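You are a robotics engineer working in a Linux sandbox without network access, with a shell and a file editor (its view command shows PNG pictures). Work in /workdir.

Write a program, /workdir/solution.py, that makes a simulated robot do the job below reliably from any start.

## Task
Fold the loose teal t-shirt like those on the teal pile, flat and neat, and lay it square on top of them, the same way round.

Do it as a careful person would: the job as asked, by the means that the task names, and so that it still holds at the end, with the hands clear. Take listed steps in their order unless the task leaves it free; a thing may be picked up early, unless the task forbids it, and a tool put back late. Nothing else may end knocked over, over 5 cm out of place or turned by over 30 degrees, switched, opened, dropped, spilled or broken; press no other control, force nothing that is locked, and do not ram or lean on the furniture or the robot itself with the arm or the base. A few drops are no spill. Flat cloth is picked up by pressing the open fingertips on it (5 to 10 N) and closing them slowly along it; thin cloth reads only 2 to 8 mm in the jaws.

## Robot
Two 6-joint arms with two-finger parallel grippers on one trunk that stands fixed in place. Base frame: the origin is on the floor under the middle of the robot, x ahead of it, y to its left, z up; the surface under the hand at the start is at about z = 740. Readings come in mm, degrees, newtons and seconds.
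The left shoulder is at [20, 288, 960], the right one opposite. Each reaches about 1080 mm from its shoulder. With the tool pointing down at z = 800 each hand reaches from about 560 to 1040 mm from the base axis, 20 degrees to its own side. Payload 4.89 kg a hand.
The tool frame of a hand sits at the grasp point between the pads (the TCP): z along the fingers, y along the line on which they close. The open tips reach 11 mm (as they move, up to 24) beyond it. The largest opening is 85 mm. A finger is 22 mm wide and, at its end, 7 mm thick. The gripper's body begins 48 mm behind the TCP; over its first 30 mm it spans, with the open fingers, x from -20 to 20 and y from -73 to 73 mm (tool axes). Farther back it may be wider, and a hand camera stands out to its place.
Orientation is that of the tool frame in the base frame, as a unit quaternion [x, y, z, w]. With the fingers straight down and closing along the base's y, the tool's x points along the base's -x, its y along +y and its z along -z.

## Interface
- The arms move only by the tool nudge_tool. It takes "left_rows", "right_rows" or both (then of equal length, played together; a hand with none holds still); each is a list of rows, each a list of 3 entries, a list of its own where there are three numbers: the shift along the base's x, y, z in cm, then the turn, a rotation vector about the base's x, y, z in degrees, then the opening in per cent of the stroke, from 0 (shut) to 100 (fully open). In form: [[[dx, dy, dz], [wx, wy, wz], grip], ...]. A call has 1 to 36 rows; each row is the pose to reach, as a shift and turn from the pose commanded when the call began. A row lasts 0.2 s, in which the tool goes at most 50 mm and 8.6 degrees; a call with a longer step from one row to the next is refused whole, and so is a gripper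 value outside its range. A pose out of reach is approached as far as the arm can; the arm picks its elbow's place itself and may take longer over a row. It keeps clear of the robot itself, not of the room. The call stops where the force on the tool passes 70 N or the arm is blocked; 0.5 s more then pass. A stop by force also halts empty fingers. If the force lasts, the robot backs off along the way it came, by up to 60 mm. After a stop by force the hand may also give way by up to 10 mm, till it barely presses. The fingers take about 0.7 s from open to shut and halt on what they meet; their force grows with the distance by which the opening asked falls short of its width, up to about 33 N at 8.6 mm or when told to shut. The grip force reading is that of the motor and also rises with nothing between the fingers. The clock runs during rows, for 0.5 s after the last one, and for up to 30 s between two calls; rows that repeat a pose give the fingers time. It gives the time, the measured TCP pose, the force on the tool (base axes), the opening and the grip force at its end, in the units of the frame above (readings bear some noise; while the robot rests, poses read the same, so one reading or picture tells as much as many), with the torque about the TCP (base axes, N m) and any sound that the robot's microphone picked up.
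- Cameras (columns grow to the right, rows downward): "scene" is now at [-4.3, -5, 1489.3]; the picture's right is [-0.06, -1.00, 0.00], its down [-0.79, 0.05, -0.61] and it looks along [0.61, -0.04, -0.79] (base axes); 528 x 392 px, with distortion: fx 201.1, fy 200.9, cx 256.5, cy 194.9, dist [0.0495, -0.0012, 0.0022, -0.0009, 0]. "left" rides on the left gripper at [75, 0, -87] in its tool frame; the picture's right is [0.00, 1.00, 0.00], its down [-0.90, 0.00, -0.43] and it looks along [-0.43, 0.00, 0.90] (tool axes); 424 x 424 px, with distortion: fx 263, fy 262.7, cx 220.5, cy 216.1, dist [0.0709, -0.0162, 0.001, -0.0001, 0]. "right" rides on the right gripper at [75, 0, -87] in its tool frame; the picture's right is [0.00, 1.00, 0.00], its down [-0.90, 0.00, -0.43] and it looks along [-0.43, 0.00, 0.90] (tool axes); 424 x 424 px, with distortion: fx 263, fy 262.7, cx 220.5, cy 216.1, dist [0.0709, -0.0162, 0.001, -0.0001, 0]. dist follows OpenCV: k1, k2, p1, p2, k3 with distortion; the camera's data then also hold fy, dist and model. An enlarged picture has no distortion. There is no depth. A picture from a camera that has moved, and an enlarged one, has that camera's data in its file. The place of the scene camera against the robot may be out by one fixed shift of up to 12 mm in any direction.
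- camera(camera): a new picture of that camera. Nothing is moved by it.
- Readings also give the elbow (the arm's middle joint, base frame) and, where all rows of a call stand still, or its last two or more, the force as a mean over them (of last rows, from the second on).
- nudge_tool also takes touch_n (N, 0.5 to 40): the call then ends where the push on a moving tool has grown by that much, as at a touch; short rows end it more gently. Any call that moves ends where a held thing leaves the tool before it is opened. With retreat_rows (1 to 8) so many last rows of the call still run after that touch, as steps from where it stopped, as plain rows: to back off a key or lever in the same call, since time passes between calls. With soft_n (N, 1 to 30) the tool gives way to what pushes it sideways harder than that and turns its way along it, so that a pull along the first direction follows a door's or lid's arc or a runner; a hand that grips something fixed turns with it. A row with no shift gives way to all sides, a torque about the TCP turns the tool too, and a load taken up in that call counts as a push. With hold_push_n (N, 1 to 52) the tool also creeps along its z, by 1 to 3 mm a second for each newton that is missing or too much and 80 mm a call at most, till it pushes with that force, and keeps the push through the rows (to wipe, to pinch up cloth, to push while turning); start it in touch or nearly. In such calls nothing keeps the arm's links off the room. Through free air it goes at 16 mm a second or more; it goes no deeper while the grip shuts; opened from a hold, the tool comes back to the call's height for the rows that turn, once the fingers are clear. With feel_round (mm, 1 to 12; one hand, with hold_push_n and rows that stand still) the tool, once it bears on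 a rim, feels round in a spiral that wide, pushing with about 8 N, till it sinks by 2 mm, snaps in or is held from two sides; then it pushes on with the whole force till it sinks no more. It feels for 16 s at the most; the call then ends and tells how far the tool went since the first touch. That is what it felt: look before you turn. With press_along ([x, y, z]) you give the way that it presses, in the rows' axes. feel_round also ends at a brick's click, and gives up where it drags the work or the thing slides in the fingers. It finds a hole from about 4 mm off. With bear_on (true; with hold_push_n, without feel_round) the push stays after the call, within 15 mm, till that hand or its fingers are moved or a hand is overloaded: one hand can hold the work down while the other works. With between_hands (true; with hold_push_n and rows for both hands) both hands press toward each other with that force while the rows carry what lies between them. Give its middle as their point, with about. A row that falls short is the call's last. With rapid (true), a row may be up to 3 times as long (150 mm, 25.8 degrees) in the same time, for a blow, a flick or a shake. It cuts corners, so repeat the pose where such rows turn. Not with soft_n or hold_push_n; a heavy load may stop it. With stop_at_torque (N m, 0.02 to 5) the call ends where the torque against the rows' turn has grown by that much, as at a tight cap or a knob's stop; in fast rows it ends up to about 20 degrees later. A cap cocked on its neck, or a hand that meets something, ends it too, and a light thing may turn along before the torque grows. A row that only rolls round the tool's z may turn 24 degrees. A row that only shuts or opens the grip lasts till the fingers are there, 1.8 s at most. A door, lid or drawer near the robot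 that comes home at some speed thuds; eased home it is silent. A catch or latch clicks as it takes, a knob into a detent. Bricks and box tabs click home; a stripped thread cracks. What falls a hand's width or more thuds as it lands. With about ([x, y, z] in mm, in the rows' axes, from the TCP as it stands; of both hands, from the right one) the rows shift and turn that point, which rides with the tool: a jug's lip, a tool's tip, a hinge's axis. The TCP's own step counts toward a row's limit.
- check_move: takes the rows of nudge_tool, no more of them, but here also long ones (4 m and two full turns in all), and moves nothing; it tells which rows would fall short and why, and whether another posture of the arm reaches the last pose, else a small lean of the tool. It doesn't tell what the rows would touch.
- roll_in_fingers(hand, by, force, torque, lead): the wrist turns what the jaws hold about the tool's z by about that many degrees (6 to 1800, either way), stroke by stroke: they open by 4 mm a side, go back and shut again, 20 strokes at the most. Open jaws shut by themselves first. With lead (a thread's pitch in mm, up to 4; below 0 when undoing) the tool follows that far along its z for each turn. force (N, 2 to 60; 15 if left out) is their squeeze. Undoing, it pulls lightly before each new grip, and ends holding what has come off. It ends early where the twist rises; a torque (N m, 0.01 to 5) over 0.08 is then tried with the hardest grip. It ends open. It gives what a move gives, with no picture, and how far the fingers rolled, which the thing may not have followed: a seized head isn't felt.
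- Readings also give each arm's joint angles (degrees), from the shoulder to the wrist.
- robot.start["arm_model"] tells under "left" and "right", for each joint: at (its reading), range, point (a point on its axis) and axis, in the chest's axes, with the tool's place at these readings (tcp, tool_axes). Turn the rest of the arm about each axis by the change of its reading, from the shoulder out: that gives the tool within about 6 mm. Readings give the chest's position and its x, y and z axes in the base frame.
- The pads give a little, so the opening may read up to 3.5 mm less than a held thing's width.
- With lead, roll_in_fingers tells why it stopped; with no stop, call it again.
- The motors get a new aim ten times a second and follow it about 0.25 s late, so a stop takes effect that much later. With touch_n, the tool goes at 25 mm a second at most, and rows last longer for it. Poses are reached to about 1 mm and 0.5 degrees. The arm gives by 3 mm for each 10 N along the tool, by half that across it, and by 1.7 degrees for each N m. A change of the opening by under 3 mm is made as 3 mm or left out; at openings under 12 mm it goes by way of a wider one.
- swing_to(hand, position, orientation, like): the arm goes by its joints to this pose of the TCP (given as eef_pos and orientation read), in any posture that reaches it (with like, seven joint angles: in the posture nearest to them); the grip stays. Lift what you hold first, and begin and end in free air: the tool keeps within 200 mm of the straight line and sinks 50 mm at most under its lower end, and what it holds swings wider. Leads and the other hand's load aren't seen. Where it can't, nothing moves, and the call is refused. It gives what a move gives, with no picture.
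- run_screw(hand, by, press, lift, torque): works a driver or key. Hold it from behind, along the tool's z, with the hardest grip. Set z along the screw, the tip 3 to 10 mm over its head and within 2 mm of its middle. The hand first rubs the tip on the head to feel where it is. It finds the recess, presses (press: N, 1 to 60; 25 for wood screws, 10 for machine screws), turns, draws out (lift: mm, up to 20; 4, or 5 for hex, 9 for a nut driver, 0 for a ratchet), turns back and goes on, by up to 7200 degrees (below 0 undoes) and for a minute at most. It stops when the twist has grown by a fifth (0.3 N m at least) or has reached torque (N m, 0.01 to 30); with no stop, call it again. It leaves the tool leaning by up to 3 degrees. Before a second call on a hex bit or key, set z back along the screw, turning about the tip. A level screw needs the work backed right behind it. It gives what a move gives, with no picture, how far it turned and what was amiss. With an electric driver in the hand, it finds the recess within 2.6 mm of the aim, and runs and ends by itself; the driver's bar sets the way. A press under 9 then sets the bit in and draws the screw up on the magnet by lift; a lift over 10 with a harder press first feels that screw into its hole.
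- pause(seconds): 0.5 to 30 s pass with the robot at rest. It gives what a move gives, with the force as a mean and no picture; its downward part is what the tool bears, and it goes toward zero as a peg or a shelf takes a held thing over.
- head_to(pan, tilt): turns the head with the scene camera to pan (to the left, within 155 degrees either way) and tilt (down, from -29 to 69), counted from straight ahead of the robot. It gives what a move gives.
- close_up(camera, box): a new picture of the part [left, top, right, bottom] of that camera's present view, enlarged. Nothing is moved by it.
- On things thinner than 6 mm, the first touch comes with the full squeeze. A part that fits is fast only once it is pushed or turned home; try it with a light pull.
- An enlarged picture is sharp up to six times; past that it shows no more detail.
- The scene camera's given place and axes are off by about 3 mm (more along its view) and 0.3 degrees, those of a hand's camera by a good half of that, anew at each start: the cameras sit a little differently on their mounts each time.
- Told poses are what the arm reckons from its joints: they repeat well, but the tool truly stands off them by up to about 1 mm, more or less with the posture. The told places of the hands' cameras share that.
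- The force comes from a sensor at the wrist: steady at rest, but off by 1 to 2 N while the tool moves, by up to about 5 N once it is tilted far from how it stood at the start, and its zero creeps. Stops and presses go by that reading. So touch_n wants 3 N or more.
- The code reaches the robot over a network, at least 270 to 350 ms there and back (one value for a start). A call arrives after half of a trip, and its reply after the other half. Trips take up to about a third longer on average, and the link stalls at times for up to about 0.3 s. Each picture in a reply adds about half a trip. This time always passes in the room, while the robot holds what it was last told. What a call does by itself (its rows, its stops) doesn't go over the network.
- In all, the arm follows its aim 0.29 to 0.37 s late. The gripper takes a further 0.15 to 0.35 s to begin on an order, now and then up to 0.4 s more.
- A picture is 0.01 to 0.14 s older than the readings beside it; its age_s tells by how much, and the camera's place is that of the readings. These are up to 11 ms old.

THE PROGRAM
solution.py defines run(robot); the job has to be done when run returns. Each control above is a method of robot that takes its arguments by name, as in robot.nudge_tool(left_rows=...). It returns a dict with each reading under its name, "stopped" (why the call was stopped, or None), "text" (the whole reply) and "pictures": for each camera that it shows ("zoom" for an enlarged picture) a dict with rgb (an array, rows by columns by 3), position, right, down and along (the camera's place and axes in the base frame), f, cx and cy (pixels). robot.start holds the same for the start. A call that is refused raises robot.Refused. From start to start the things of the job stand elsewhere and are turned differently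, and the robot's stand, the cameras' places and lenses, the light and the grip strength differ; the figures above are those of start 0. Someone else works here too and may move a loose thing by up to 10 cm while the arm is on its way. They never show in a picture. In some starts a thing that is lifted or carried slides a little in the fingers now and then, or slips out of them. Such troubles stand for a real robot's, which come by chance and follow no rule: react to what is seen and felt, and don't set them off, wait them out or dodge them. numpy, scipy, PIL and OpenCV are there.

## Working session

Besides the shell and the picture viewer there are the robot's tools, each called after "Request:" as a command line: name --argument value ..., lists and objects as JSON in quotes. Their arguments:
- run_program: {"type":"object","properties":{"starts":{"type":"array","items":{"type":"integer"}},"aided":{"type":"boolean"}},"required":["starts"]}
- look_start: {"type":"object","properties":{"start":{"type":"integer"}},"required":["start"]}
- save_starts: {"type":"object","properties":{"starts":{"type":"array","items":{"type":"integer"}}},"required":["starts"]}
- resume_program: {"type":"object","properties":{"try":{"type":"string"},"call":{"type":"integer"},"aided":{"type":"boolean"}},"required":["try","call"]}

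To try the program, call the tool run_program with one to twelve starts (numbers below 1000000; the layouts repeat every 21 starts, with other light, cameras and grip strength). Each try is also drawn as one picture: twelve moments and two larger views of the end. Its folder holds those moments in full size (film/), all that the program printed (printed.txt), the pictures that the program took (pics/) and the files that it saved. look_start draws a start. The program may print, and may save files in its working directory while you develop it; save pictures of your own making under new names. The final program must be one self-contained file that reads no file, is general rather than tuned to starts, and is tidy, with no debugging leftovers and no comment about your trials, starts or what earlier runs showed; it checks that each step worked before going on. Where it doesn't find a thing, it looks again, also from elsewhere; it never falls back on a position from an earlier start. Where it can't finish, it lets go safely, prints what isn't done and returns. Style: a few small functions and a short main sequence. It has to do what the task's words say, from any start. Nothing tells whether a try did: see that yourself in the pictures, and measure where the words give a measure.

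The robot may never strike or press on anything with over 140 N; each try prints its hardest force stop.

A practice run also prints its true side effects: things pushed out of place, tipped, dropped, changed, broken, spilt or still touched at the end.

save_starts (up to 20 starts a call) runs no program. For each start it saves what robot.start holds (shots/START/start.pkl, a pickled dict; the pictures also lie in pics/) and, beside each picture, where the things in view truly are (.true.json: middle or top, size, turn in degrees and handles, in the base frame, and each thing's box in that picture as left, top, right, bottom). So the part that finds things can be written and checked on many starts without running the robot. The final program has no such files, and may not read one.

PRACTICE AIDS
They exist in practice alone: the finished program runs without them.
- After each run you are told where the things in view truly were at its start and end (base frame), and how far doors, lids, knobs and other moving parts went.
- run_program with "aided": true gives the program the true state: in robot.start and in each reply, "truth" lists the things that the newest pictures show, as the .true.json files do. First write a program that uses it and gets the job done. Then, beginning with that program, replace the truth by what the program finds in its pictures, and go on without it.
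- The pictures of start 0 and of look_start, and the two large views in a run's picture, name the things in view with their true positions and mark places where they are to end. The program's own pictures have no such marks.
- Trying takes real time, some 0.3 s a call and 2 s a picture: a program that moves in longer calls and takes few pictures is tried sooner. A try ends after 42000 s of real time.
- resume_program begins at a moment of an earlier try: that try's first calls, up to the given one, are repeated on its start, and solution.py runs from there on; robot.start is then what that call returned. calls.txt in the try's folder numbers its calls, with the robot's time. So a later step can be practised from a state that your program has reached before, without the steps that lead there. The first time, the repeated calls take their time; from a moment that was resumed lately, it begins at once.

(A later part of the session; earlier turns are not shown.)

```bash
cd /workdir; ls; ls dev; wc dev/core.py
```

```text
dev
pics
runs
shots
solution.py
start0
__pycache__
build.py
core.py
core_v10.py
core_v11.py
core_v12.py
core_v13.py
core_v14.py
core_v15.py
core_v5.py
core_v6.py
core_v8.py
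core_v9.py
crop.py
devrun.py
e3.py
e4.py
e5.py
e6.py
e7.py
e8.py
e9.py
edit.py
end.py
ends.py
exp1.py
final.py
geo.py
hang.py
lib.py
m.sh
meas.py
mock.py
mont.py
own.py
pick.py
replay.py
rs.py
segv.py
skew.py
solution_015.py
stages.py
sv.py
t1.py
t10.py
t11.py
t12.py
t13.py
t14.py
t15.py
t16.py
t17.py
t18.py
t19.py
t2.py
t3.py
t4.py
t5.py
t6.py
t7.py
t8.py
t9.py
topv.py
variants.py
 1285  7959 62325 dev/core.py
```

```bash
cd /workdir/dev; sed -n 1,420p core.py
```

```text
"""Unfold the loose t-shirt, fold it like those on the pile and lay it on top of them.

Lengths are in mm and angles in degrees, in the robot's base frame. A hand's pose is the
vector [x, y, z, lean toward x, lean toward y, yaw, opening].
"""
from collections import namedtuple
from contextlib import suppress
from functools import partial
from itertools import product

import cv2
import numpy as np
from scipy import ndimage
from scipy.spatial import cKDTree
from scipy.spatial.transform import Rotation

SIDE = {"left": 1, "right": -1}
OTHER = {"left": "right", "right": "left"}
DOWN = Rotation.from_quat([0, 1, 0, 0])
STROKE = 85.0
GRIP_DEPTH = 18.0
EMPTY = 0.7
TABLE_Z = 740.0
PILE_Z = TABLE_Z + 37
CELL = 2.5
ATTEMPTS, PATIENCE = 8, 660

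# The shirt's pattern: (along, across), along counted from the collar toward the hem.
LENGTH, HALF_BODY = 700.0, 232.0
CUFF = np.array([190.0, 365.0])
HALF_OUTLINE = np.array([[30, 0], [26, 45], [12, 77], [26, 91], [69, 210], CUFF, [309, 283], [289, 240], [LENGTH, HALF_BODY]])
OUTLINE = np.vstack([HALF_OUTLINE, HALF_OUTLINE[:0:-1] * [1, -1]])
FOLD, CROSS_FOLD = 131.0, 399.0
SHOULDER_HOLD, HEM_HOLD, CORNER_HOLD = np.array([[54, 128], [LENGTH - 19, 150], [LENGTH - 16, HALF_BODY - 25]])
HANG = CUFF[1] + FOLD + 50

# A folded shirt: (along, across), along counted from its middle toward the collar.
HALF_FOLDED = np.array([[153, 0], [155, 45], [168, 72], [152, 90], [146, 138], [-179, 138]])
FOLDED = np.vstack([HALF_FOLDED, HALF_FOLDED[:0:-1] * [1, -1]])
PILE_SIZE = np.array([372.0, 286.0])
HOLD_SPAN, HOLD_DEPTH = 146.0, 20.0
CARRY_Z, RELEASE_Z = PILE_Z + 369, PILE_Z + 26

Table = namedtuple("Table", "near far right left")


class Trouble(Exception):
    """A step did not work."""


class Slip(Trouble):
    """The cloth left a hand."""


def trace(*what, **data):
    pass


# ---------------------------------------------------------------- plane geometry

def unit(angle):
    return np.array([np.cos(np.radians(angle)), np.sin(np.radians(angle))])


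def bearing(vector):
    return np.degrees(np.arctan2(vector[1], vector[0]))


def wrap(angle, period=360):
    return (angle + period / 2) % period - period / 2


def box(start, end, width):
    return np.array([[start, -width / 2], [end, -width / 2], [end, width / 2], [start, width / 2]])


class Frame(namedtuple("Frame", "origin angle")):
    """A place and direction on the table."""

    @property
    def axes(self):
        return np.array([unit(self.angle), unit(self.angle + 90)])

    def world(self, points):
        return np.asarray(points) @ self.axes + self.origin

    def local(self, points):
        return (np.asarray(points) - self.origin) @ self.axes.T

    def moved(self, to):
        return Frame(self.world(to), self.angle)


def distance(frame, other):
    return np.linalg.norm(frame.origin - other.origin)


# ---------------------------------------------------------------- arm model

def pose(xy, z, lean=(0, 0), yaw=0, opening=0):
    return np.array([xy[0], xy[1], z, lean[0], lean[1], yaw, opening], float)


def rotation(poses):
    zero = np.zeros_like(poses[..., 0])
    lean = Rotation.from_rotvec(np.stack([poses[..., 4], -poses[..., 3], zero], -1), degrees=True)
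    return lean * Rotation.from_rotvec(np.stack([zero, zero, poses[..., 5]], -1), degrees=True) * DOWN


def shoulder(hand):
    return np.array([60.0, 420.0 * SIDE[hand], 960.0])


def arm_shape(hand, poses):
    """For each pose: whether the joints reach it, and spheres (middles, radii) that cover the arm."""
    side, base, up = SIDE[hand], shoulder(hand), np.array([0, 0, 1.0])
    tcp, gap = poses[:, :3], poses[:, 6:] / 2
    tx, ty, tz = np.moveaxis(rotation(poses).as_matrix(), -1, 0)
    wrist = tcp - 242 * tz
    out = wrist - base
    radius = np.hypot(out[:, 0], out[:, 1])
    heading = np.arctan2(out[:, 1], out[:, 0]) + side * np.arcsin(131 / np.maximum(radius, 131))
    ahead = np.stack([np.cos(heading), np.sin(heading), 0 * heading], -1)
    inward = side * np.cross(ahead, up)
    link = side * np.cross(inward, tz)
    bend = np.linalg.norm(link, axis=1)
    link /= np.maximum(bend, 1e-6)[:, None]
    forward, rise = ((out - 100 * link) * ahead).sum(1), (out - 100 * link)[:, 2]
    span = np.hypot(forward, rise)
    pitch = np.arctan2(forward, rise) - np.arccos(np.clip((span ** 2 + 425 ** 2 - 392 ** 2) / (850 * span), -1, 1))
    elbow = base + 425 * (np.sin(pitch)[:, None] * ahead + np.cos(pitch)[:, None] * up)
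    roll = np.degrees(np.arctan2(-(ty * link).sum(1), -(tx * link).sum(1)))
    unwound = abs(roll - poses[:, 5] + np.degrees(heading)) < 120
    reached = (radius > 190) & (span > 170) & (span < 800) & (bend > 0.35) & (abs(roll) < 168) & unwound
    knuckle = wrist - 100 * link
    parts = [(base - 100 * up + 0 * tcp, base + 10 * up, 70, 3), (base + 60 * inward, base + 165 * inward, 74, 3),
             (base + 138 * inward, elbow + 138 * inward, 58, 11), (elbow, elbow + 165 * inward, 74, 4),
             (elbow, knuckle - 127 * inward, 48, 11), (knuckle - 145 * inward, knuckle, 50, 5),
             (knuckle - 25 * link, wrist, 50, 4), (wrist - 28 * tz, tcp - 90 * tz, 47, 6),
             (tcp - 97 * tz + 45 * tx, tcp - 100 * tz + 81 * tx, 24, 2)]
    for finger in (ty, -ty):
        parts += [(tcp - 70 * tz + (40 + 0.35 * gap) * finger, tcp - 38 * tz + (16 + gap) * finger, 21, 3),
                  (tcp - 20 * tz + (6 + gap) * finger, tcp + (8 - gap / 4) * tz + (4 + gap) * finger, 14, 3)]
    middles = [a + (b - a) * t for a, b, _, count in parts for t in np.linspace(0, 1, count)]
    return reached, np.stack(middles, 1), np.array([r for _, _, r, count in parts for _ in range(count)], float)


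def least_gap(middles, radii, others, other_radii):
    square = (middles ** 2).sum(-1)[:, :, None] + (others ** 2).sum(-1)[:, None] - 2 * middles @ others.transpose(0, 2, 1)
    return (np.sqrt(np.maximum(square, 0)) - radii[:, None] - other_radii).min((1, 2))


def allowed(hand, poses, table):
    """Which poses the arm reaches while clear of the table and of what stands around it."""
    reached, middles, radii = arm_shape(hand, poses)
    x, y, z = np.moveaxis(middles, -1, 0)
    over_table = (x + radii > table.near) & (radii > 22) & (radii < 60)
    hits = over_table & (z - radii < TABLE_Z + 18)
    hits |= over_table & (y + radii > table.left + 110) & (z - radii < np.where(x > table.near + 380, 1060, 810))
    hits |= (y - radii < table.right + 12) | (x + radii > table.far - 15)
    hits |= (np.hypot(x + 30, y) < radii + 110) | ((x - radii < 205) & (z - radii < 790))
    return reached & ~hits.any(1) & (least_gap(middles[:, :12], radii[:12], middles[:, 32:], radii[32:]) > 35)


def arm_gap(hand, poses, other_pose):
    """For each pose, the free distance to the other arm."""
    return least_gap(*arm_shape(hand, poses)[1:], *arm_shape(OTHER[hand], other_pose[None])[1:])


LEANS = np.array([tilt * unit(way) for tilt in range(6, 98, 6) for way in range(0, 360, 20)])


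def leaned(hand, wanted, table, other_pose=None, beyond=0):
    """The pose with the least extra lean that brings the TCP, or a point beyond it, to the place; or None."""
    for extra in (np.zeros((1, 2)), LEANS[:72], LEANS[72:]):
        poses = np.tile(wanted, (len(extra), 1))
        poses[:, 3:5] += extra
        poses[:, :3] -= rotation(poses).apply([0, 0, beyond])
        poses = poses[allowed(hand, poses, table)]
        if len(poses) and other_pose is not None:
            poses = poses[arm_gap(hand, poses, other_pose) > 25]
        if len(poses):
            return poses[0]
    return None


def grip_point(hand_pose):
    return hand_pose[:3] + rotation(hand_pose).apply([0, 0, GRIP_DEPTH])


def steps_between(start, goal, speed):
    """Rows of poses that lead both hands in a straight line from their start to their goal."""
    count = int(np.ceil(max(max(np.linalg.norm((goal[h] - start[h])[:3]) / (0.2 * speed), np.linalg.norm((goal[h] - start[h])[3:6]) / 8,
                                np.degrees((rotation(goal[h]) * rotation(start[h]).inv()).magnitude()) / 7.5, 1) for h in SIDE)))
    return [{h: start[h] + (goal[h] - start[h]) * i / count for h in SIDE} for i in range(1, count + 1)]


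def tip_reach(opening):
    """How far the fingertips stand beyond the TCP."""
    return 24 - 57 * (1 - np.sqrt(1 - (max(opening / 2 - 5, 0) / 57) ** 2))


# ---------------------------------------------------------------- robot

class Rig:
    """The robot, moved by absolute poses, with what it knows of the table and of where the pile is and belongs."""

    def __init__(self, robot):
        self.robot = robot
        self.readings = dict(robot.start)
        self.holding = set()
        self.poses = {hand: pose((0, 0), 0, opening=self.width(hand)) for hand in SIDE}
        self.note(robot.start)
        self.table = find_table(Sight(robot.start["pictures"]["scene"], self.poses))
        self.pile = self.home = None
        self.carried = False

    def width(self, hand):
        return self.readings[hand + "_gripper_width"]

    def note(self, reply):
        self.readings.update(reply)
        for hand, old in self.poses.items():
            turn = Rotation.from_quat(self.readings[hand + "_orientation"])
            along = turn.apply([0, 0, 1])
            lean = np.degrees(np.arccos(np.clip(-along[2], -1, 1))) * unit(bearing(along))
            place = self.readings[hand + "_eef_pos"]
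            new = pose(place, place[2], lean, old[5], old[6])
            new[5] -= (rotation(new).inv() * turn).as_rotvec(degrees=True)[2]
            self.poses[hand] = new

    def shifted(self, hand, by=(0, 0, 0), opening=None):
        new = self.poses[hand].copy()
        new[:3] += by
        new[6] = new[6] if opening is None else opening
        return new

    def plan(self, legs, speed):
        """Rows of poses along straight legs, leaning the tools where the arms need it."""
        rows, now = [], dict(self.poses)
        for leg in legs:
            start, goal = dict(now), {**now, **leg}
            for hand in leg:
                goal[hand] = self.fitted(hand, goal[hand])
            pieces = int(max(np.linalg.norm((goal[h] - start[h])[:3]) for h in leg) // 130) + 1
            for piece in range(1, pieces + 1):
                stop = {h: start[h] + (goal[h] - start[h]) * piece / pieces for h in SIDE}
                for hand in leg:
                    stop[hand] = self.fitted(hand, stop[hand], stop[OTHER[hand]])
                rows += steps_between(now, stop, speed)
                now = stop
        return rows

    def fitted(self, hand, wanted, other_pose=None, beyond=0):
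        found = leaned(hand, wanted, self.table, other_pose, beyond)
        if found is None and other_pose is not None:
            found = leaned(hand, wanted, self.table, None, beyond)
        if found is None:
            raise Trouble(f"the {hand} hand cannot reach {wanted[:3].round()}")
        return found

    def send(self, rows, hands, **options):
        """Send up to 36 rows of absolute poses to the arms; gives why they were stopped, if they were."""
        for hand in hands:
            now, path = self.poses[hand], np.array([row[hand] for row in rows])
            turns = (rotation(path) * rotation(now).inv()).as_rotvec(degrees=True)
            options[hand + "_rows"] = [[((p[:3] - now[:3]) / 10).tolist(), turn.tolist(), float(np.clip(100 * p[6] / STROKE, 0, 100))]
                                       for p, turn in zip(path, turns)]
        reply = self.robot.nudge_tool(**options)
        self.poses.update({hand: rows[-1][hand] for hand in hands})
        self.note(reply)
        trace("play", rig=self, reply=reply)
        stopped = reply["stopped"] or ""
        slipped = "left the tool" in stopped
        lost = {hand for hand in self.holding if self.width(hand) < (1.4 if slipped and hand + " hand" in stopped else EMPTY)}
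        self.holding -= lost
        if lost:
            raise Slip(f"the cloth slipped from the {' and '.join(sorted(lost))} hand")
        return "" if slipped else stopped

    def play(self, rows, hands):
        """Go through any number of rows, passing over a few that fall short on the way."""
        skips = 0
        while rows:
            batch, rows = rows[:36], rows[36:]
            stopped = self.send(batch, hands)
            errors = [max(np.linalg.norm((self.poses[h] - row[h])[:6]) for h in hands) for row in batch]
            if errors[-1] > 15:
                rows, skips = batch[np.argmin(errors) + 1:] + rows, skips + 1
                if stopped or not rows or skips > 6:
                    raise Trouble(f"a move was cut short ({stopped or 'out of reach'})")
                rows = steps_between(self.poses, rows[0], 235) + rows[1:]

    def move(self, *legs, speed=235, rest=0):
        """Go through legs, each a dict of goal poses by hand, and then rest for some rows."""
        rows = self.plan(legs, speed)
        self.play(rows + rows[-1:] * rest, [h for h in SIDE if any(h in leg for leg in legs)])

    def feel(self, leg, force):
        """Go slowly along a short leg till the push or pull has grown by a force."""
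        self.send(self.plan([leg], 25)[:36], list(leg), touch_n=force)

    def shut(self, hands, press=None, least=1.0):
        """Close the fingers on cloth, pressing them on the table meanwhile if asked."""
        shares = (1, 0) if press else (0,)
        rows = [{h: self.shifted(h, opening=self.poses[h][6] * share) for h in hands} for share in shares]
        self.send(rows, hands, **({"hold_push_n": press, "press_along": [0, 0, -1]} if press else {}))
        self.holding |= {hand for hand in hands if self.width(hand) >= least}
        return self.holding >= set(hands)

    def picture(self, camera):
        picture = self.robot.camera(camera=camera)["pictures"][camera]
        return Sight(picture, self.poses)


# ---------------------------------------------------------------- seeing

def project(picture, points):
    """Pixel columns and rows of points; far outside the picture for those behind the camera."""
    axes = np.array([picture["right"], picture["down"], picture["along"]], np.float32)
    x, y, depth = np.moveaxis((np.float32(points) - np.float32(picture["position"])) @ axes.T, -1, 0)
    x, y = x / np.maximum(depth, 1), y / np.maximum(depth, 1)
    k1, k2, p1, p2, _ = (float(k) for k in picture.get("dist", np.zeros(5)))
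    r2 = np.minimum(x * x + y * y, 4)
    scale = 1 + k1 * r2 + k2 * r2 * r2
    column = picture["f"] * (x * scale + 2 * p1 * x * y + p2 * (r2 + 2 * x * x)) + picture["cx"]
    row = picture.get("fy", picture["f"]) * (y * scale + p1 * (r2 + 2 * y * y) + 2 * p2 * x * y) + picture["cy"]
    return np.float32(np.where(depth > 1, column, -99)), np.float32(row)


def robot_mask(picture, poses):
    """The pixels that the arms may cover."""
    height, width = picture["rgb"].shape[:2]
    columns, rows = np.meshgrid(np.arange(1.5, width, 4), np.arange(1.5, height, 4))
    x, y = (columns - picture["cx"]) / picture["f"], (rows - picture["cy"]) / picture["f"]
    k1, k2 = picture.get("dist", np.zeros(5))[:2]
    scale = 1
    for _ in range(3):
        r2 = (x * x + y * y) / scale ** 2
        scale = 1 + k1 * r2 + k2 * r2 * r2
    rays = np.stack([x, y, scale], -1) @ np.array([picture["right"], picture["down"], picture["along"]])
    rays = np.float32(rays / np.linalg.norm(rays, axis=-1, keepdims=True))
    covered = np.zeros(x.shape, bool)
    for hand in SIDE:
        _, middles, radii = arm_shape(hand, poses[hand][None])
        offsets = middles[0] - picture["position"]
        square = (offsets ** 2).sum(1) - radii ** 2
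        outside = square > 500
        covered |= (rays @ np.float32(offsets[outside].T) > np.sqrt(square[outside])).any(-1)
    return cv2.resize(np.uint8(covered) * 255, (width, height)) > 40


class Sight:
    """A picture sorted into teal cloth (1), other things (-1) and what the arms hide (0)."""

    def __init__(self, picture, poses):
        self.picture = picture
        red, green, blue = cv2.split(np.log(cv2.GaussianBlur(np.float32(picture["rgb"]), (0, 0), 0.8) + 3))
        free = ~robot_mask(picture, poses)
        teal = (green - red - 0.8 * abs(blue - green - 0.03) > 0.2) & free
        teal = cv2.morphologyEx(np.uint8(teal), cv2.MORPH_OPEN, np.ones((3, 3), np.uint8))
        cloth = ndimage.binary_fill_holes(cv2.morphologyEx(teal, cv2.MORPH_CLOSE, np.ones((5, 5), np.uint8)))
        self.cloth = np.float32(np.where(cloth, 1, -1) * free)
        self.warmth = np.float32(np.where(free, red - blue, np.nan))
        self.orange = np.float32(cloth & free) * np.minimum(red - green, (red - blue) / 1.8)
        self.cream = np.float32(cloth & free & (abs(red - green) < 0.2) & (green > np.median(green[teal > 0]) + 0.45)
                                if teal.any() else teal)

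    def at(self, layer, points):
        """The layer's values at a grid of points."""
        return cv2.remap(getattr(self, layer), *project(self.picture, points), cv2.INTER_LINEAR)


def largest(mask):
    """The largest connected piece of a mask."""
    labels = ndimage.label(mask, np.ones((3,) * mask.ndim))[0]
    return labels == np.bincount(labels.ravel(), minlength=2)[1:].argmax() + 1


def area(mask):
    """The area of a mask on a plan, in cm2."""
    return mask.sum() * CELL ** 2 / 100


def grid(xs, ys, z):
    return np.stack(np.broadcast_arrays(np.float32(xs)[:, None], np.float32(ys)[None], np.float32(z)), -1)


def find_table(sight):
    """The rectangle along whose sides the wood's warm colour changes most."""
    xs, ys = np.arange(100, 1400, 5), np.arange(-1300, 900, 5)
    points = grid(xs, ys, TABLE_Z)
    warmth = np.where(sight.at("cloth", points) < -0.99, sight.at("warmth", points), np.nan)
    along_x = np.nan_to_num(np.clip(np.roll(warmth, 2, 0) - np.roll(warmth, -2, 0), -0.5, 0.5))
    along_y = np.nan_to_num(np.clip(np.roll(warmth, 2, 1) - np.roll(warmth, -2, 1), -0.5, 0.5))
    far, near, sides = along_x.cumsum(1), abs(ndimage.uniform_filter1d(along_x, 9, 1)).cumsum(1), along_y.cumsum(0)
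    best = (0, None)
    for depth in range(140, 149, 2):
        ends = near[:-depth] + far[depth:]
        side = sides[depth:] - sides[:-depth]
        for width in range(238, 250, 2):
            score = ends[:, width:] - ends[:, :-width] + side[:, width:] - side[:, :-width] - 0.6 * width
            i, j = np.unravel_index(score.argmax(), score.shape)
            if best[1] is None or score[i, j] > best[0]:
                best = (score[i, j], Table(xs[i], xs[i + depth], ys[j], ys[j + width]))
    trace("table", best)
    return best[1]


class Plan:
    """What some pictures show on a level plane over the table."""

    def __init__(self, sights, table, z, agree=False):
        self.corner = np.array([table.near - 100.0, table.right - 20.0])
        self.points = grid(np.arange(self.corner[0], table.far + 60, CELL),
                           np.arange(self.corner[1], table.left + 130, CELL), z)
        self.sights = sights
        votes = np.array([sight.at("cloth", self.points) for sight in sights])
        nearness = np.array([((self.points - np.float32(s.picture["position"])) ** 2).sum(-1) / 1e5 for s in sights]) ** -4
        self.weights = abs(votes) * nearness + 1e-12
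```

```bash
cd /workdir/dev; sed -n 420,860p core.py
```

```text
        self.weights = abs(votes) * nearness + 1e-12
        self.weights /= self.weights.sum(0)
        vote = (votes * self.weights).sum(0)
        self.bare = (votes < -0.3).any(0) if agree else vote < -0.05
        self.cloth = (vote > 0.05) & ~self.bare

    def spots(self, layer, least=0.5):
        """Where a colour of the print shows."""
        return sum(s.at(layer, self.points) * w for s, w in zip(self.sights, self.weights)) > least

    def places(self, mask):
        return np.argwhere(mask) * CELL + self.corner

    def inside(self, polygon, margin=0):
        cells = np.int32(np.round((np.asarray(polygon) - self.corner)[:, ::-1] / CELL))
        mask = cv2.fillPoly(np.zeros(self.cloth.shape, np.uint8), [cells], 1)
        if margin:
            cv2.polylines(mask, [cells], True, int(margin > 0), int(2 * abs(margin) / CELL))
        return mask > 0

    def leave_out(self, polygon, margin):
        """Forget the cloth within a polygon, and all but the largest piece outside it."""
        self.cloth = largest(self.cloth & ~self.inside(polygon, margin))
        return self

    def rim(self):
        """Where the cloth is seen to end."""
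        return self.cloth & ~ndimage.binary_erosion(self.cloth) & ndimage.binary_dilation(self.bare, iterations=2)

    def edge(self):
        return self.places(self.rim())

    def fit(self, outline, frame, scales=(60, 40, 25, 15, 10, 8), edge=None):
        """Move a frame till the outline, given in that frame, lies on the cloth's edge."""
        samples, normals = [], []
        for a, b in zip(outline, np.roll(outline, -1, 0)):
            count = int(np.linalg.norm(b - a) // 3) + 1
            samples += list(np.linspace(a, b, count, endpoint=False))
            normals += [unit(bearing(b - a) + 90)] * count
        samples, normals, edge = np.array(samples), np.array(normals), self.edge() if edge is None else edge
        tree, middle = cKDTree(samples), samples.mean(0)
        for scale in np.repeat(scales, 3):
            seen = frame.local(edge)
            off, nearest = tree.query(seen)
            normal, arm = normals[nearest], seen - middle
            slopes = np.c_[normal, (arm[:, 0] * normal[:, 1] - arm[:, 1] * normal[:, 0]) / 200]
            weighted = slopes.T / (1 + (off / scale) ** 2) ** 2
            step = np.linalg.solve(weighted @ slopes + np.eye(3), weighted @ ((seen - samples[nearest]) * normal).sum(1))
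            frame = Frame(frame.world(middle + step[:2]), frame.angle + np.degrees(step[2] / 200))
            frame = Frame(frame.world(-middle), frame.angle)
        return frame

    def rim_along(self, polygon, margin):
        """Where the cloth is seen to end close to a polygon's sides."""
        return self.places(self.rim() & self.inside(polygon, margin) & ~self.inside(polygon, -margin))

    def misfit(self, polygon, margin):
        """The area of cloth well outside a polygon and of bare ground well inside it."""
        return area(self.cloth & ~self.inside(polygon, margin) | self.bare & self.inside(polygon, -margin))


def find_prints(plan):
    """For each print that shows whole, the frame of a folded shirt that bears it."""
    labels = ndimage.label(ndimage.binary_closing(plan.spots("orange", 0.27), iterations=3))[0]
    cream, found = plan.places(plan.spots("cream")), []
    for label in np.flatnonzero(np.bincount(labels.ravel())[1:] * CELL ** 2 > 3500) + 1:
        field = plan.places(ndimage.binary_fill_holes(labels == label))
        middle = field.mean(0)
        up = np.linalg.eigh(np.cov(field.T))[1][:, 0]
        around = cream[np.linalg.norm(cream - middle, axis=1) < 140] - middle
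        up = up if (around @ up).sum() < 0 else -up
        found.append(Frame(middle + 18 * up, bearing(up)))
    return found


def print_near(plan, expected, radius):
    """The frame of a folded shirt whose print shows within a radius of where it is expected, or None."""
    return next((frame for frame in find_prints(plan) if distance(frame, expected) < radius), None)


def find_pile(plan, expected):
    """The pile's frame (at its middle, pointing to the collar), near the expected one if there is one; or None."""
    best = (0.5, None)
    for guess in find_prints(plan):
        if not expected or distance(guess, expected) < 160:
            frame = plan.fit(FOLDED, guess, (20, 12, 8, 5))
            share = len(plan.rim_along(frame.world(FOLDED), 14)) * CELL / (2 * PILE_SIZE.sum())
            trace("pile", guess, frame, share)
            if share > best[0]:
                best = (share, frame)
    return best[1]


def corner_near(plan, point, inset):
    """Where to pinch the cloth's corner at a point, and the bearing from the corner into the cloth."""
    cloth = plan.places(plan.cloth)
    inward = bearing(cloth[np.linalg.norm(cloth - point, axis=1) < 50].mean(0) - point)
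    return point + inset * unit(inward), inward


def find_tip(plan, pile, expected=None):
    """The point of a heap that sticks out most on the side facing the robot, with room for the fingers beside the pile."""
    depth = ndimage.distance_transform_edt(~plan.bare) * plan.cloth * CELL
    beyond = ndimage.distance_transform_edt(depth < min(32, depth.max() * 0.9)) * CELL
    places = plan.edge()
    score = (beyond - 500 * plan.inside(pile.world(FOLDED), 55))[plan.rim()] - 0.4 * places[:, 0]
    if expected is not None:
        score -= 0.25 * np.maximum(np.linalg.norm(places - expected, axis=1) - 100, 0)
    best = (score > score.max() - 6) & (np.linalg.norm(places - places[score.argmax()], axis=1) < 40)
    return places[best].mean(0)


def find_lowest(sights, top):
    """Where to take the lowest corner of the cloth that hangs from a point, or None."""
    offsets, heights = np.arange(-150, 151, 5), np.arange(PILE_Z + 20, top[2] - 250, 5)
    points = np.array([grid(top[0] + offsets, top[1] + offsets, z) for z in heights])
    votes = np.array([sight.at("cloth", points.reshape(len(heights), -1, 3)) for sight in sights])
    solid = ((votes > 0.3).sum(0) >= 2) & (votes > -0.3).all(0)
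    cloth = points[largest(solid.reshape(points.shape[:3]))]
    if not len(cloth):
        return None
    bottom = cloth[cloth[:, 2] < cloth[:, 2].min() + 6]
    lowest = bottom[np.linalg.norm(bottom - bottom.mean(0), axis=1).argmin()]
    around = cloth[np.linalg.norm(cloth - lowest, axis=1) < 25].mean(0)
    return np.array([*(lowest[:2] + around[:2]) / 2, bottom[:, 2].mean() + 20], float)


def upright_view(sight, poses):
    """The cloth on the upright plane through both hands: 5 mm a cell, downward and from the left hand to the right."""
    left, right = poses["left"][:3], poses["right"][:3]
    line = np.linspace(left, right, int(np.linalg.norm(right - left) / 5))
    drop = np.arange(0, min(left[2], right[2]) - TABLE_Z, 5)
    return sight.at("cloth", line - drop[:, None, None] * [0, 0, 1])


# ---------------------------------------------------------------- basic acts

def parked(*hands):
    return {hand: pose((440, 400 * SIDE[hand]), 1150, opening=STROKE) for hand in hands}


def lifted(rig, hands, z):
    """The leg that takes hands straight up to a height, unless they are above it."""
    return {hand: rig.shifted(hand, (0, 0, max(0, z - rig.poses[hand][2]))) for hand in hands}


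def viewpoint(hand, target, z=1200):
    """A pose from which the hand's camera looks down at a place on the table."""
    base = shoulder(hand)[:2]
    out = np.asarray(target) - [50, 0] - base
    xy = base + unit(bearing(out)) * np.clip(np.linalg.norm(out), 360, 690 + 0.5 * (1200 - z))
    lean = np.degrees(np.arctan((target - xy + [75, 0]) / (z + 87 - TABLE_Z))) - [12, 0]
    return pose(xy, z, lean, 0, STROKE)


def look(rig, targets, z=1200, first=()):
    """Pictures from the given hands, each brought over its target."""
    rig.move(*first, {hand: viewpoint(hand, target, z) for hand, target in targets.items()})
    return [rig.picture(hand) for hand in targets]


def shirt_plan(rig, sights, height, margin=12):
    """The loose shirt as the pictures show it beside the pile, taken to lie at a height over the table."""
    plan = Plan(sights, rig.table, TABLE_Z + height).leave_out(rig.pile.world(FOLDED), margin)
    if area(plan.cloth) < 25 or plan.rim().sum() < 20:
        raise Trouble("the loose shirt is not in sight")
    return plan


def pinch_poses(table, hand, xy, yaw, opening, surface=TABLE_Z + 3, slack=30, tilt=0, flips=(0, 180), toe=(0, 0)):
    """Poses with both fingertips on a place, closing across the yaw and leaning along it; the nearest to the wish first.

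    The toe is a small lean toward the cloth, which keeps the outer finger on the table beside a thick edge.
    """
    tilts, turns, flips = (v.ravel() for v in np.meshgrid(range(-48, 49, 6), range(-slack, slack + 1, 10), flips))
    heading = bearing(xy - shoulder(hand)[:2])
    yaws = heading + wrap(yaw + turns + flips - heading)
    ways, closing, reach = unit(yaws).T, unit(yaws + 90).T, tip_reach(opening)
    leans = ways * tilts[:, None] + closing * (closing @ toe)[:, None]
    cosines, sines = unit(tilts)
    poses = np.c_[xy - reach * np.sin(np.radians(leans)), surface + reach * cosines + 11 * abs(sines),
                  leans, yaws, np.full(len(yaws), opening)]
    poses = poses[np.argsort(abs(tilts - tilt) + 0.6 * abs(turns) + 0.05 * abs(yaws))]
    return poses[allowed(hand, poses, table) & allowed(hand, poses + [0, 0, 70, 0, 0, 0, 0], table)]


def plan_pinch(rig, places, **wishes):
    """A pinching pose for each hand's place, with the arms clear of each other; a wish may be given by hand."""
    choices = {hand: rig.poses[hand][None] for hand in SIDE}
    for hand, place in places.items():
        own = {name: wish[hand] if isinstance(wish, dict) else wish for name, wish in wishes.items()}
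        choices[hand] = pinch_poses(rig.table, hand, place, **own)
    first, second = sorted(SIDE, key=lambda hand: len(choices[hand]))
    for chosen in choices[first][:40]:
        clear = choices[second][arm_gap(second, choices[second], chosen) > 25]
        if len(clear):
            return {hand: chosen if hand == first else clear[0] for hand in places}
    raise Trouble("the shirt cannot be reached where it is to be pinched")


def raised(poses, by, opening=None):
    return {hand: np.r_[p[:2], p[2] + by, p[3:6], p[6] if opening is None else opening] for hand, p in poses.items()}


def pinch(rig, poses, above=60, press=7, least=1.0):
    """Press the open fingertips on the cloth and close them; tell whether all the hands caught enough."""
    rig.move(raised(poses, above), raised(poses, 14), raised(poses, 1))
    if rig.shut(list(poses), press, least):
        return True
    rig.holding -= set(poses)
    rig.move(raised(poses, 4), rest=3)
    rig.move(raised(poses, 60))
    return False


def let_go(rig, hands, opening=28):
    """Open the hands; gives the leg that takes them back and up."""
    rig.holding -= set(hands)
    rig.move({hand: rig.shifted(hand, opening=opening) for hand in hands})
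    return {hand: rig.shifted(hand, rotation(rig.poses[hand]).apply([0, 0, -50]) + [0, 0, 25]) for hand in hands}


# ---------------------------------------------------------------- opening the shirt out

def free_middle(rig):
    """The y nearest to the robot's middle about which the shirt's length finds room beside the pile."""
    return max(rig.pile.world(FOLDED)[:, 1].max() + 14 + LENGTH / 2, min(0, rig.table.left - LENGTH / 2))


def front_line(table):
    """The x up to which the shirt is laid toward the robot."""
    return max(table.near + 22, 340)


def survey(rig):
    """Look the table over and note where the pile is; gives the loose shirt's plan, or None if it lies on the pile."""
    table = rig.table
    for shift in (0, -110, 110):
        x = (table.near + table.far) / 2 + shift
        sights = look(rig, {"left": (x, table.left - 380), "right": (x, table.right + 340 + shift / 2)}, 1230)
        rig.pile = find_pile(Plan(sights, table, PILE_Z), rig.pile) or rig.pile
        if rig.pile:
            plan = Plan(sights, table, TABLE_Z + 15, agree=True).leave_out(rig.pile.world(FOLDED), 20)
            trace("survey", area(plan.cloth), plan=plan)
            if area(plan.cloth) > 150:
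                return plan
            if rig.carried:
                return None
    raise Trouble("the loose shirt is not in sight" if rig.pile else "the pile is not in sight")


def take_tip(rig, plan):
    """Pinch the part of the loose shirt that sticks out most, with the left hand if it gets there."""
    tip, inset = find_tip(plan, rig.pile), 7
    for attempt in range(6):
        hand = "left" if len(pinch_poses(rig.table, "left", tip, 0, 50, slack=90)) > 10 else "right"
        rig.move({**parked(OTHER[hand]), hand: viewpoint(hand, tip + [30, 0], 1000)})
        plan = shirt_plan(rig, [rig.picture(hand)], 8, 20)
        expected, tip = tip, find_tip(plan, rig.pile, tip)
        place, inward = corner_near(plan, tip, inset)
        poses = pinch_poses(rig.table, hand, place, inward, 50, slack=90)
        trace("tip", expected, tip, plan=plan, marks=[expected, tip])
        if np.linalg.norm(tip - expected) < 110 + 60 * attempt and len(poses):
            if pinch(rig, plan_pinch(rig, {hand: place}, yaw=inward, opening=50, slack=90), above=130):
                return
            inset += 6
    raise Trouble("the loose shirt could not be picked up")


def hanging_pose(rig, hand):
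    """As high as the hand gets over a part of the table that both hands reach."""
    xy = np.array([np.clip(rig.table.near + 200, 600, 680), min(0, rig.table.left - 150)])
    out = xy - shoulder(hand)[:2]
    z = 1060 + np.sqrt(790 ** 2 - (np.sqrt(out @ out - 131 ** 2) - 242) ** 2)
    heading = bearing(out) + 10 * SIDE[hand]
    return pose(xy, z, 90 * unit(heading), heading)


def take_lowest(rig, holder):
    """Let the shirt hang from one hand and take its lowest corner with the other, once that has come to rest."""
    hand, top = OTHER[holder], hanging_pose(rig, holder)
    side = SIDE[hand]
    heading = bearing(top[:2] - shoulder(hand)[:2]) - 12 * side

    def facing(point, away, around=0):
        turned = heading - side * around / 2
        return pose(point[:2] - away * unit(heading - side * around), point[2], 75 * unit(turned), turned, STROKE)

    def watching(point):
        views = np.array([facing(point, away, around) for away, around in ((230, 42), (220, 28), (200, 14), (180, 0))])
        return views[allowed(hand, views, rig.table).argmax()]

    guess, first, misses = top[:3] + [*20 * unit(top[5]), -720], [lifted(rig, [holder], 1000)], 0
    for attempt in range(7):
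        top[5] = hanging_pose(rig, holder)[5] + 35 * SIDE[holder] * ((misses + attempt // 3) % 4)
        rig.move(*first, {holder: top, hand: watching(guess)}, rest=8)
        sights, first = [rig.picture("scene"), rig.picture(hand)], []
        rough = find_lowest(sights, top)
        if rough is None:
            guess[2] = top[2] - (570, 430, 720)[attempt % 3]
            continue
        guess[2] = rough[2]
        rig.move({hand: facing(rough, 130)})
        corner = find_lowest(sights + [rig.picture(hand)], top)
        trace("lowest", rough, corner, truth=True)
        if corner is None or np.linalg.norm(corner - rough) > 50 + 15 * attempt:
            continue
        rig.move({hand: facing(corner, 80)}, {hand: facing(corner, -2 - 12 * (misses % 2))}, speed=160)
        if rig.shut([hand]):
            trace("took", shoot=[hand], rig=rig, truth=True)
            return
        rig.move({hand: facing(corner, 0)}, {hand: facing(corner, 150)})
        misses += 1
    raise Trouble("the lowest corner of the shirt could not be taken")


def spread_poses(x, middle, span, z, tilt=30):
    return {hand: pose((x, middle + side * span / 2), z, tilt * unit(-50 * side), -50 * side) for hand, side in SIDE.items()}


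def hem_hand_of(rig):
    """The hand at the hem and how deep the free sleeve hangs, if the hands hold a hem corner and the opposite cuff."""
    cloth = largest(upright_view(rig.picture("scene"), rig.poses) > 0)
    depths = 5 * (cloth * np.arange(len(cloth))[:, None]).max(0)
    beside, middle = {"left": depths[14:30].mean(), "right": depths[-30:-14].mean()}, np.array_split(depths, 3)[1]
    trace("diagonal", depths[::8], cloth.sum() / 4, beside, middle.mean(), truth=True)
    hem_hand = "left" if depths.argmax() < len(depths) / 2 else "right"
    if middle.mean() < 290 or beside[hem_hand] > min(120, beside[OTHER[hem_hand]] - 15):
        return None
    return hem_hand, depths.max()


def hands_apart(rig):
    return np.linalg.norm((rig.poses["left"] - rig.poses["right"])[:3])


def stretch_out(rig):
    """Bring both hands level over the far part of the table and draw the cloth between them taut."""
    span = hands_apart(rig) + 10
    rig.move(spread_poses(front_line(rig.table) + 490, min(free_middle(rig) / 2, rig.table.left - span / 2), span, 1330))
    rig.feel({hand: rig.shifted(hand, (0, 45 * side, 0)) for hand, side in SIDE.items()}, 3.5)


def hand_over(rig, holder):
    """Leave the shirt hanging from the other hand."""
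    span, top = hands_apart(rig), hanging_pose(rig, OTHER[holder])
    level = spread_poses(top[0], top[1], 0.8 * span, 1370, 60)
    under = level[holder].copy()
    under[:3] = top[:3] + np.array([0, 0.42 * SIDE[holder], -0.72]) * span
    rig.move(level, {OTHER[holder]: top, holder: under})
    let_go(rig, [holder], STROKE)
    rig.move(rig.poses, rest=10)


def take_off_pile(rig):
    """Lift a badly laid shirt off the pile, by a shoulder if that can be had, and pass it to the left hand."""
    rig.move(parked("left"))
    for place in ([125, -105], [125, 105], [70, 0], [-60, 0]):
        poses = pinch_poses(rig.table, "right", rig.pile.world(place), rig.pile.angle, 40, PILE_Z + 8, slack=90)
        if len(poses) and pinch(rig, {"right": poses[0]}, above=90):
            take_lowest(rig, "right")
            hand_over(rig, "right")
            return
    raise Trouble("the shirt could not be taken off the pile")


def pick_up(rig):
    """Find the pile and the shirt, and take the shirt in one hand."""
    plan = survey(rig)
    rig.note(rig.robot.head_to(pan=float(bearing([700, free_middle(rig) / 2])), tilt=38))
    if plan:
        take_tip(rig, plan)
    else:
        take_off_pile(rig)


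def hold_diagonally(rig, holder):
    """Pass the shirt from hand to hand till they hold a hem corner and the opposite cuff; gives what hem_hand_of does."""
    for attempt in range(4):
        if attempt:
            hand_over(rig, holder)
            holder = OTHER[holder]
        take_lowest(rig, holder)
        trace("span", hands_apart(rig))
        if hands_apart(rig) > 630:
            stretch_out(rig)
            held = hem_hand_of(rig)
            if held:
                return held
    raise Trouble("the shirt did not open out")


def take_shoulder(rig, hem_hand, depth):
    """Lay the hanging sleeve on the table and move the hand at the cuff over to its shoulder; tell whether it holds there."""
    hand, side = OTHER[hem_hand], SIDE[hem_hand]
    x, y = rig.poses[hem_hand][:2]
    laid = spread_poses(front_line(rig.table) + 10, (y + rig.poses[hand][1]) / 2, hands_apart(rig) - 30, 845, 0)
    rig.move(raised(rig.poses, min(depth, 410) - 495), laid)
    cuff = np.array([x - 30, y - 200 * side])
    first = [let_go(rig, [hand], STROKE)]
    for attempt in range(3):
        plan = shirt_plan(rig, look(rig, {hand: cuff - [90, 170 * side]}, 1100, first), 4, 15)
        edge, limit = plan.edge(), cuff[0] - 230
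        edge = edge[edge[:, 0] > limit]
        if len(edge) < 100:
            break
        cuff, first = edge[(edge @ unit(33 * side)).argmax()], []
        frame = plan.fit(OUTLINE, Frame(cuff, 133 * side).moved(-CUFF * [1, -side]), edge=edge)
        place = frame.world((SHOULDER_HOLD + [4 * attempt, 0]) * [1, -side])
        share = (plan.rim_along(frame.world(OUTLINE), 10)[:, 0] > limit).sum() / len(edge)
        trace("cuff", cuff - [x, y], frame, share, plan=plan, marks=[cuff, place], outline=frame.world(OUTLINE), truth=True)
        if share < 0.68:
            break
        if pinch(rig, plan_pinch(rig, {hand: place}, yaw=frame.angle, opening=40, slack=50)):
            return True
    return False


def side_poses(rig, hem_hand, span, x, height, lean=0):
    """Poses that hold the shirt's side level and across the robot, over the free part of the table."""
    middle = free_middle(rig) + 19 * SIDE[hem_hand]
    return {hand: pose((x, middle + side * span / 2), TABLE_Z + height, (lean, 0), 90 * np.sign(rig.poses[hand][5] or 1))
            for hand, side in SIDE.items()}


def hang_by_side(rig, poses):
    """Lift the shirt by a shoulder and the hem and let it come to rest."""
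    rig.move({hand: rig.shifted(hand, (0, -8 * side, 1020 - rig.poses[hand][2])) for hand, side in SIDE.items()}, poses, rest=3)
    trace("hanging", hands_apart(rig), shoot=["scene"], rig=rig, truth=True)


def lay_away(rig, hem_hand):
    """Spread the shirt, held by a shoulder and the hem corner, away from the robot; gives its frame."""
    side, held = SIDE[hem_hand], CORNER_HOLD - SHOULDER_HOLD
    hands_at = partial(side_poses, rig, hem_hand, np.linalg.norm(held) + 14)
    start = max(front_line(rig.table), 400)
    hang_by_side(rig, hands_at(start, HANG + 12))
    rig.move(hands_at(start, HANG - 80), hands_at(min(start + 440, rig.table.far - 60), 45), speed=200)
    frame = Frame(rig.poses[OTHER[hem_hand]][:2], side * (90 + bearing(held)))
    return frame.moved(-SHOULDER_HOLD * [1, -side])
```

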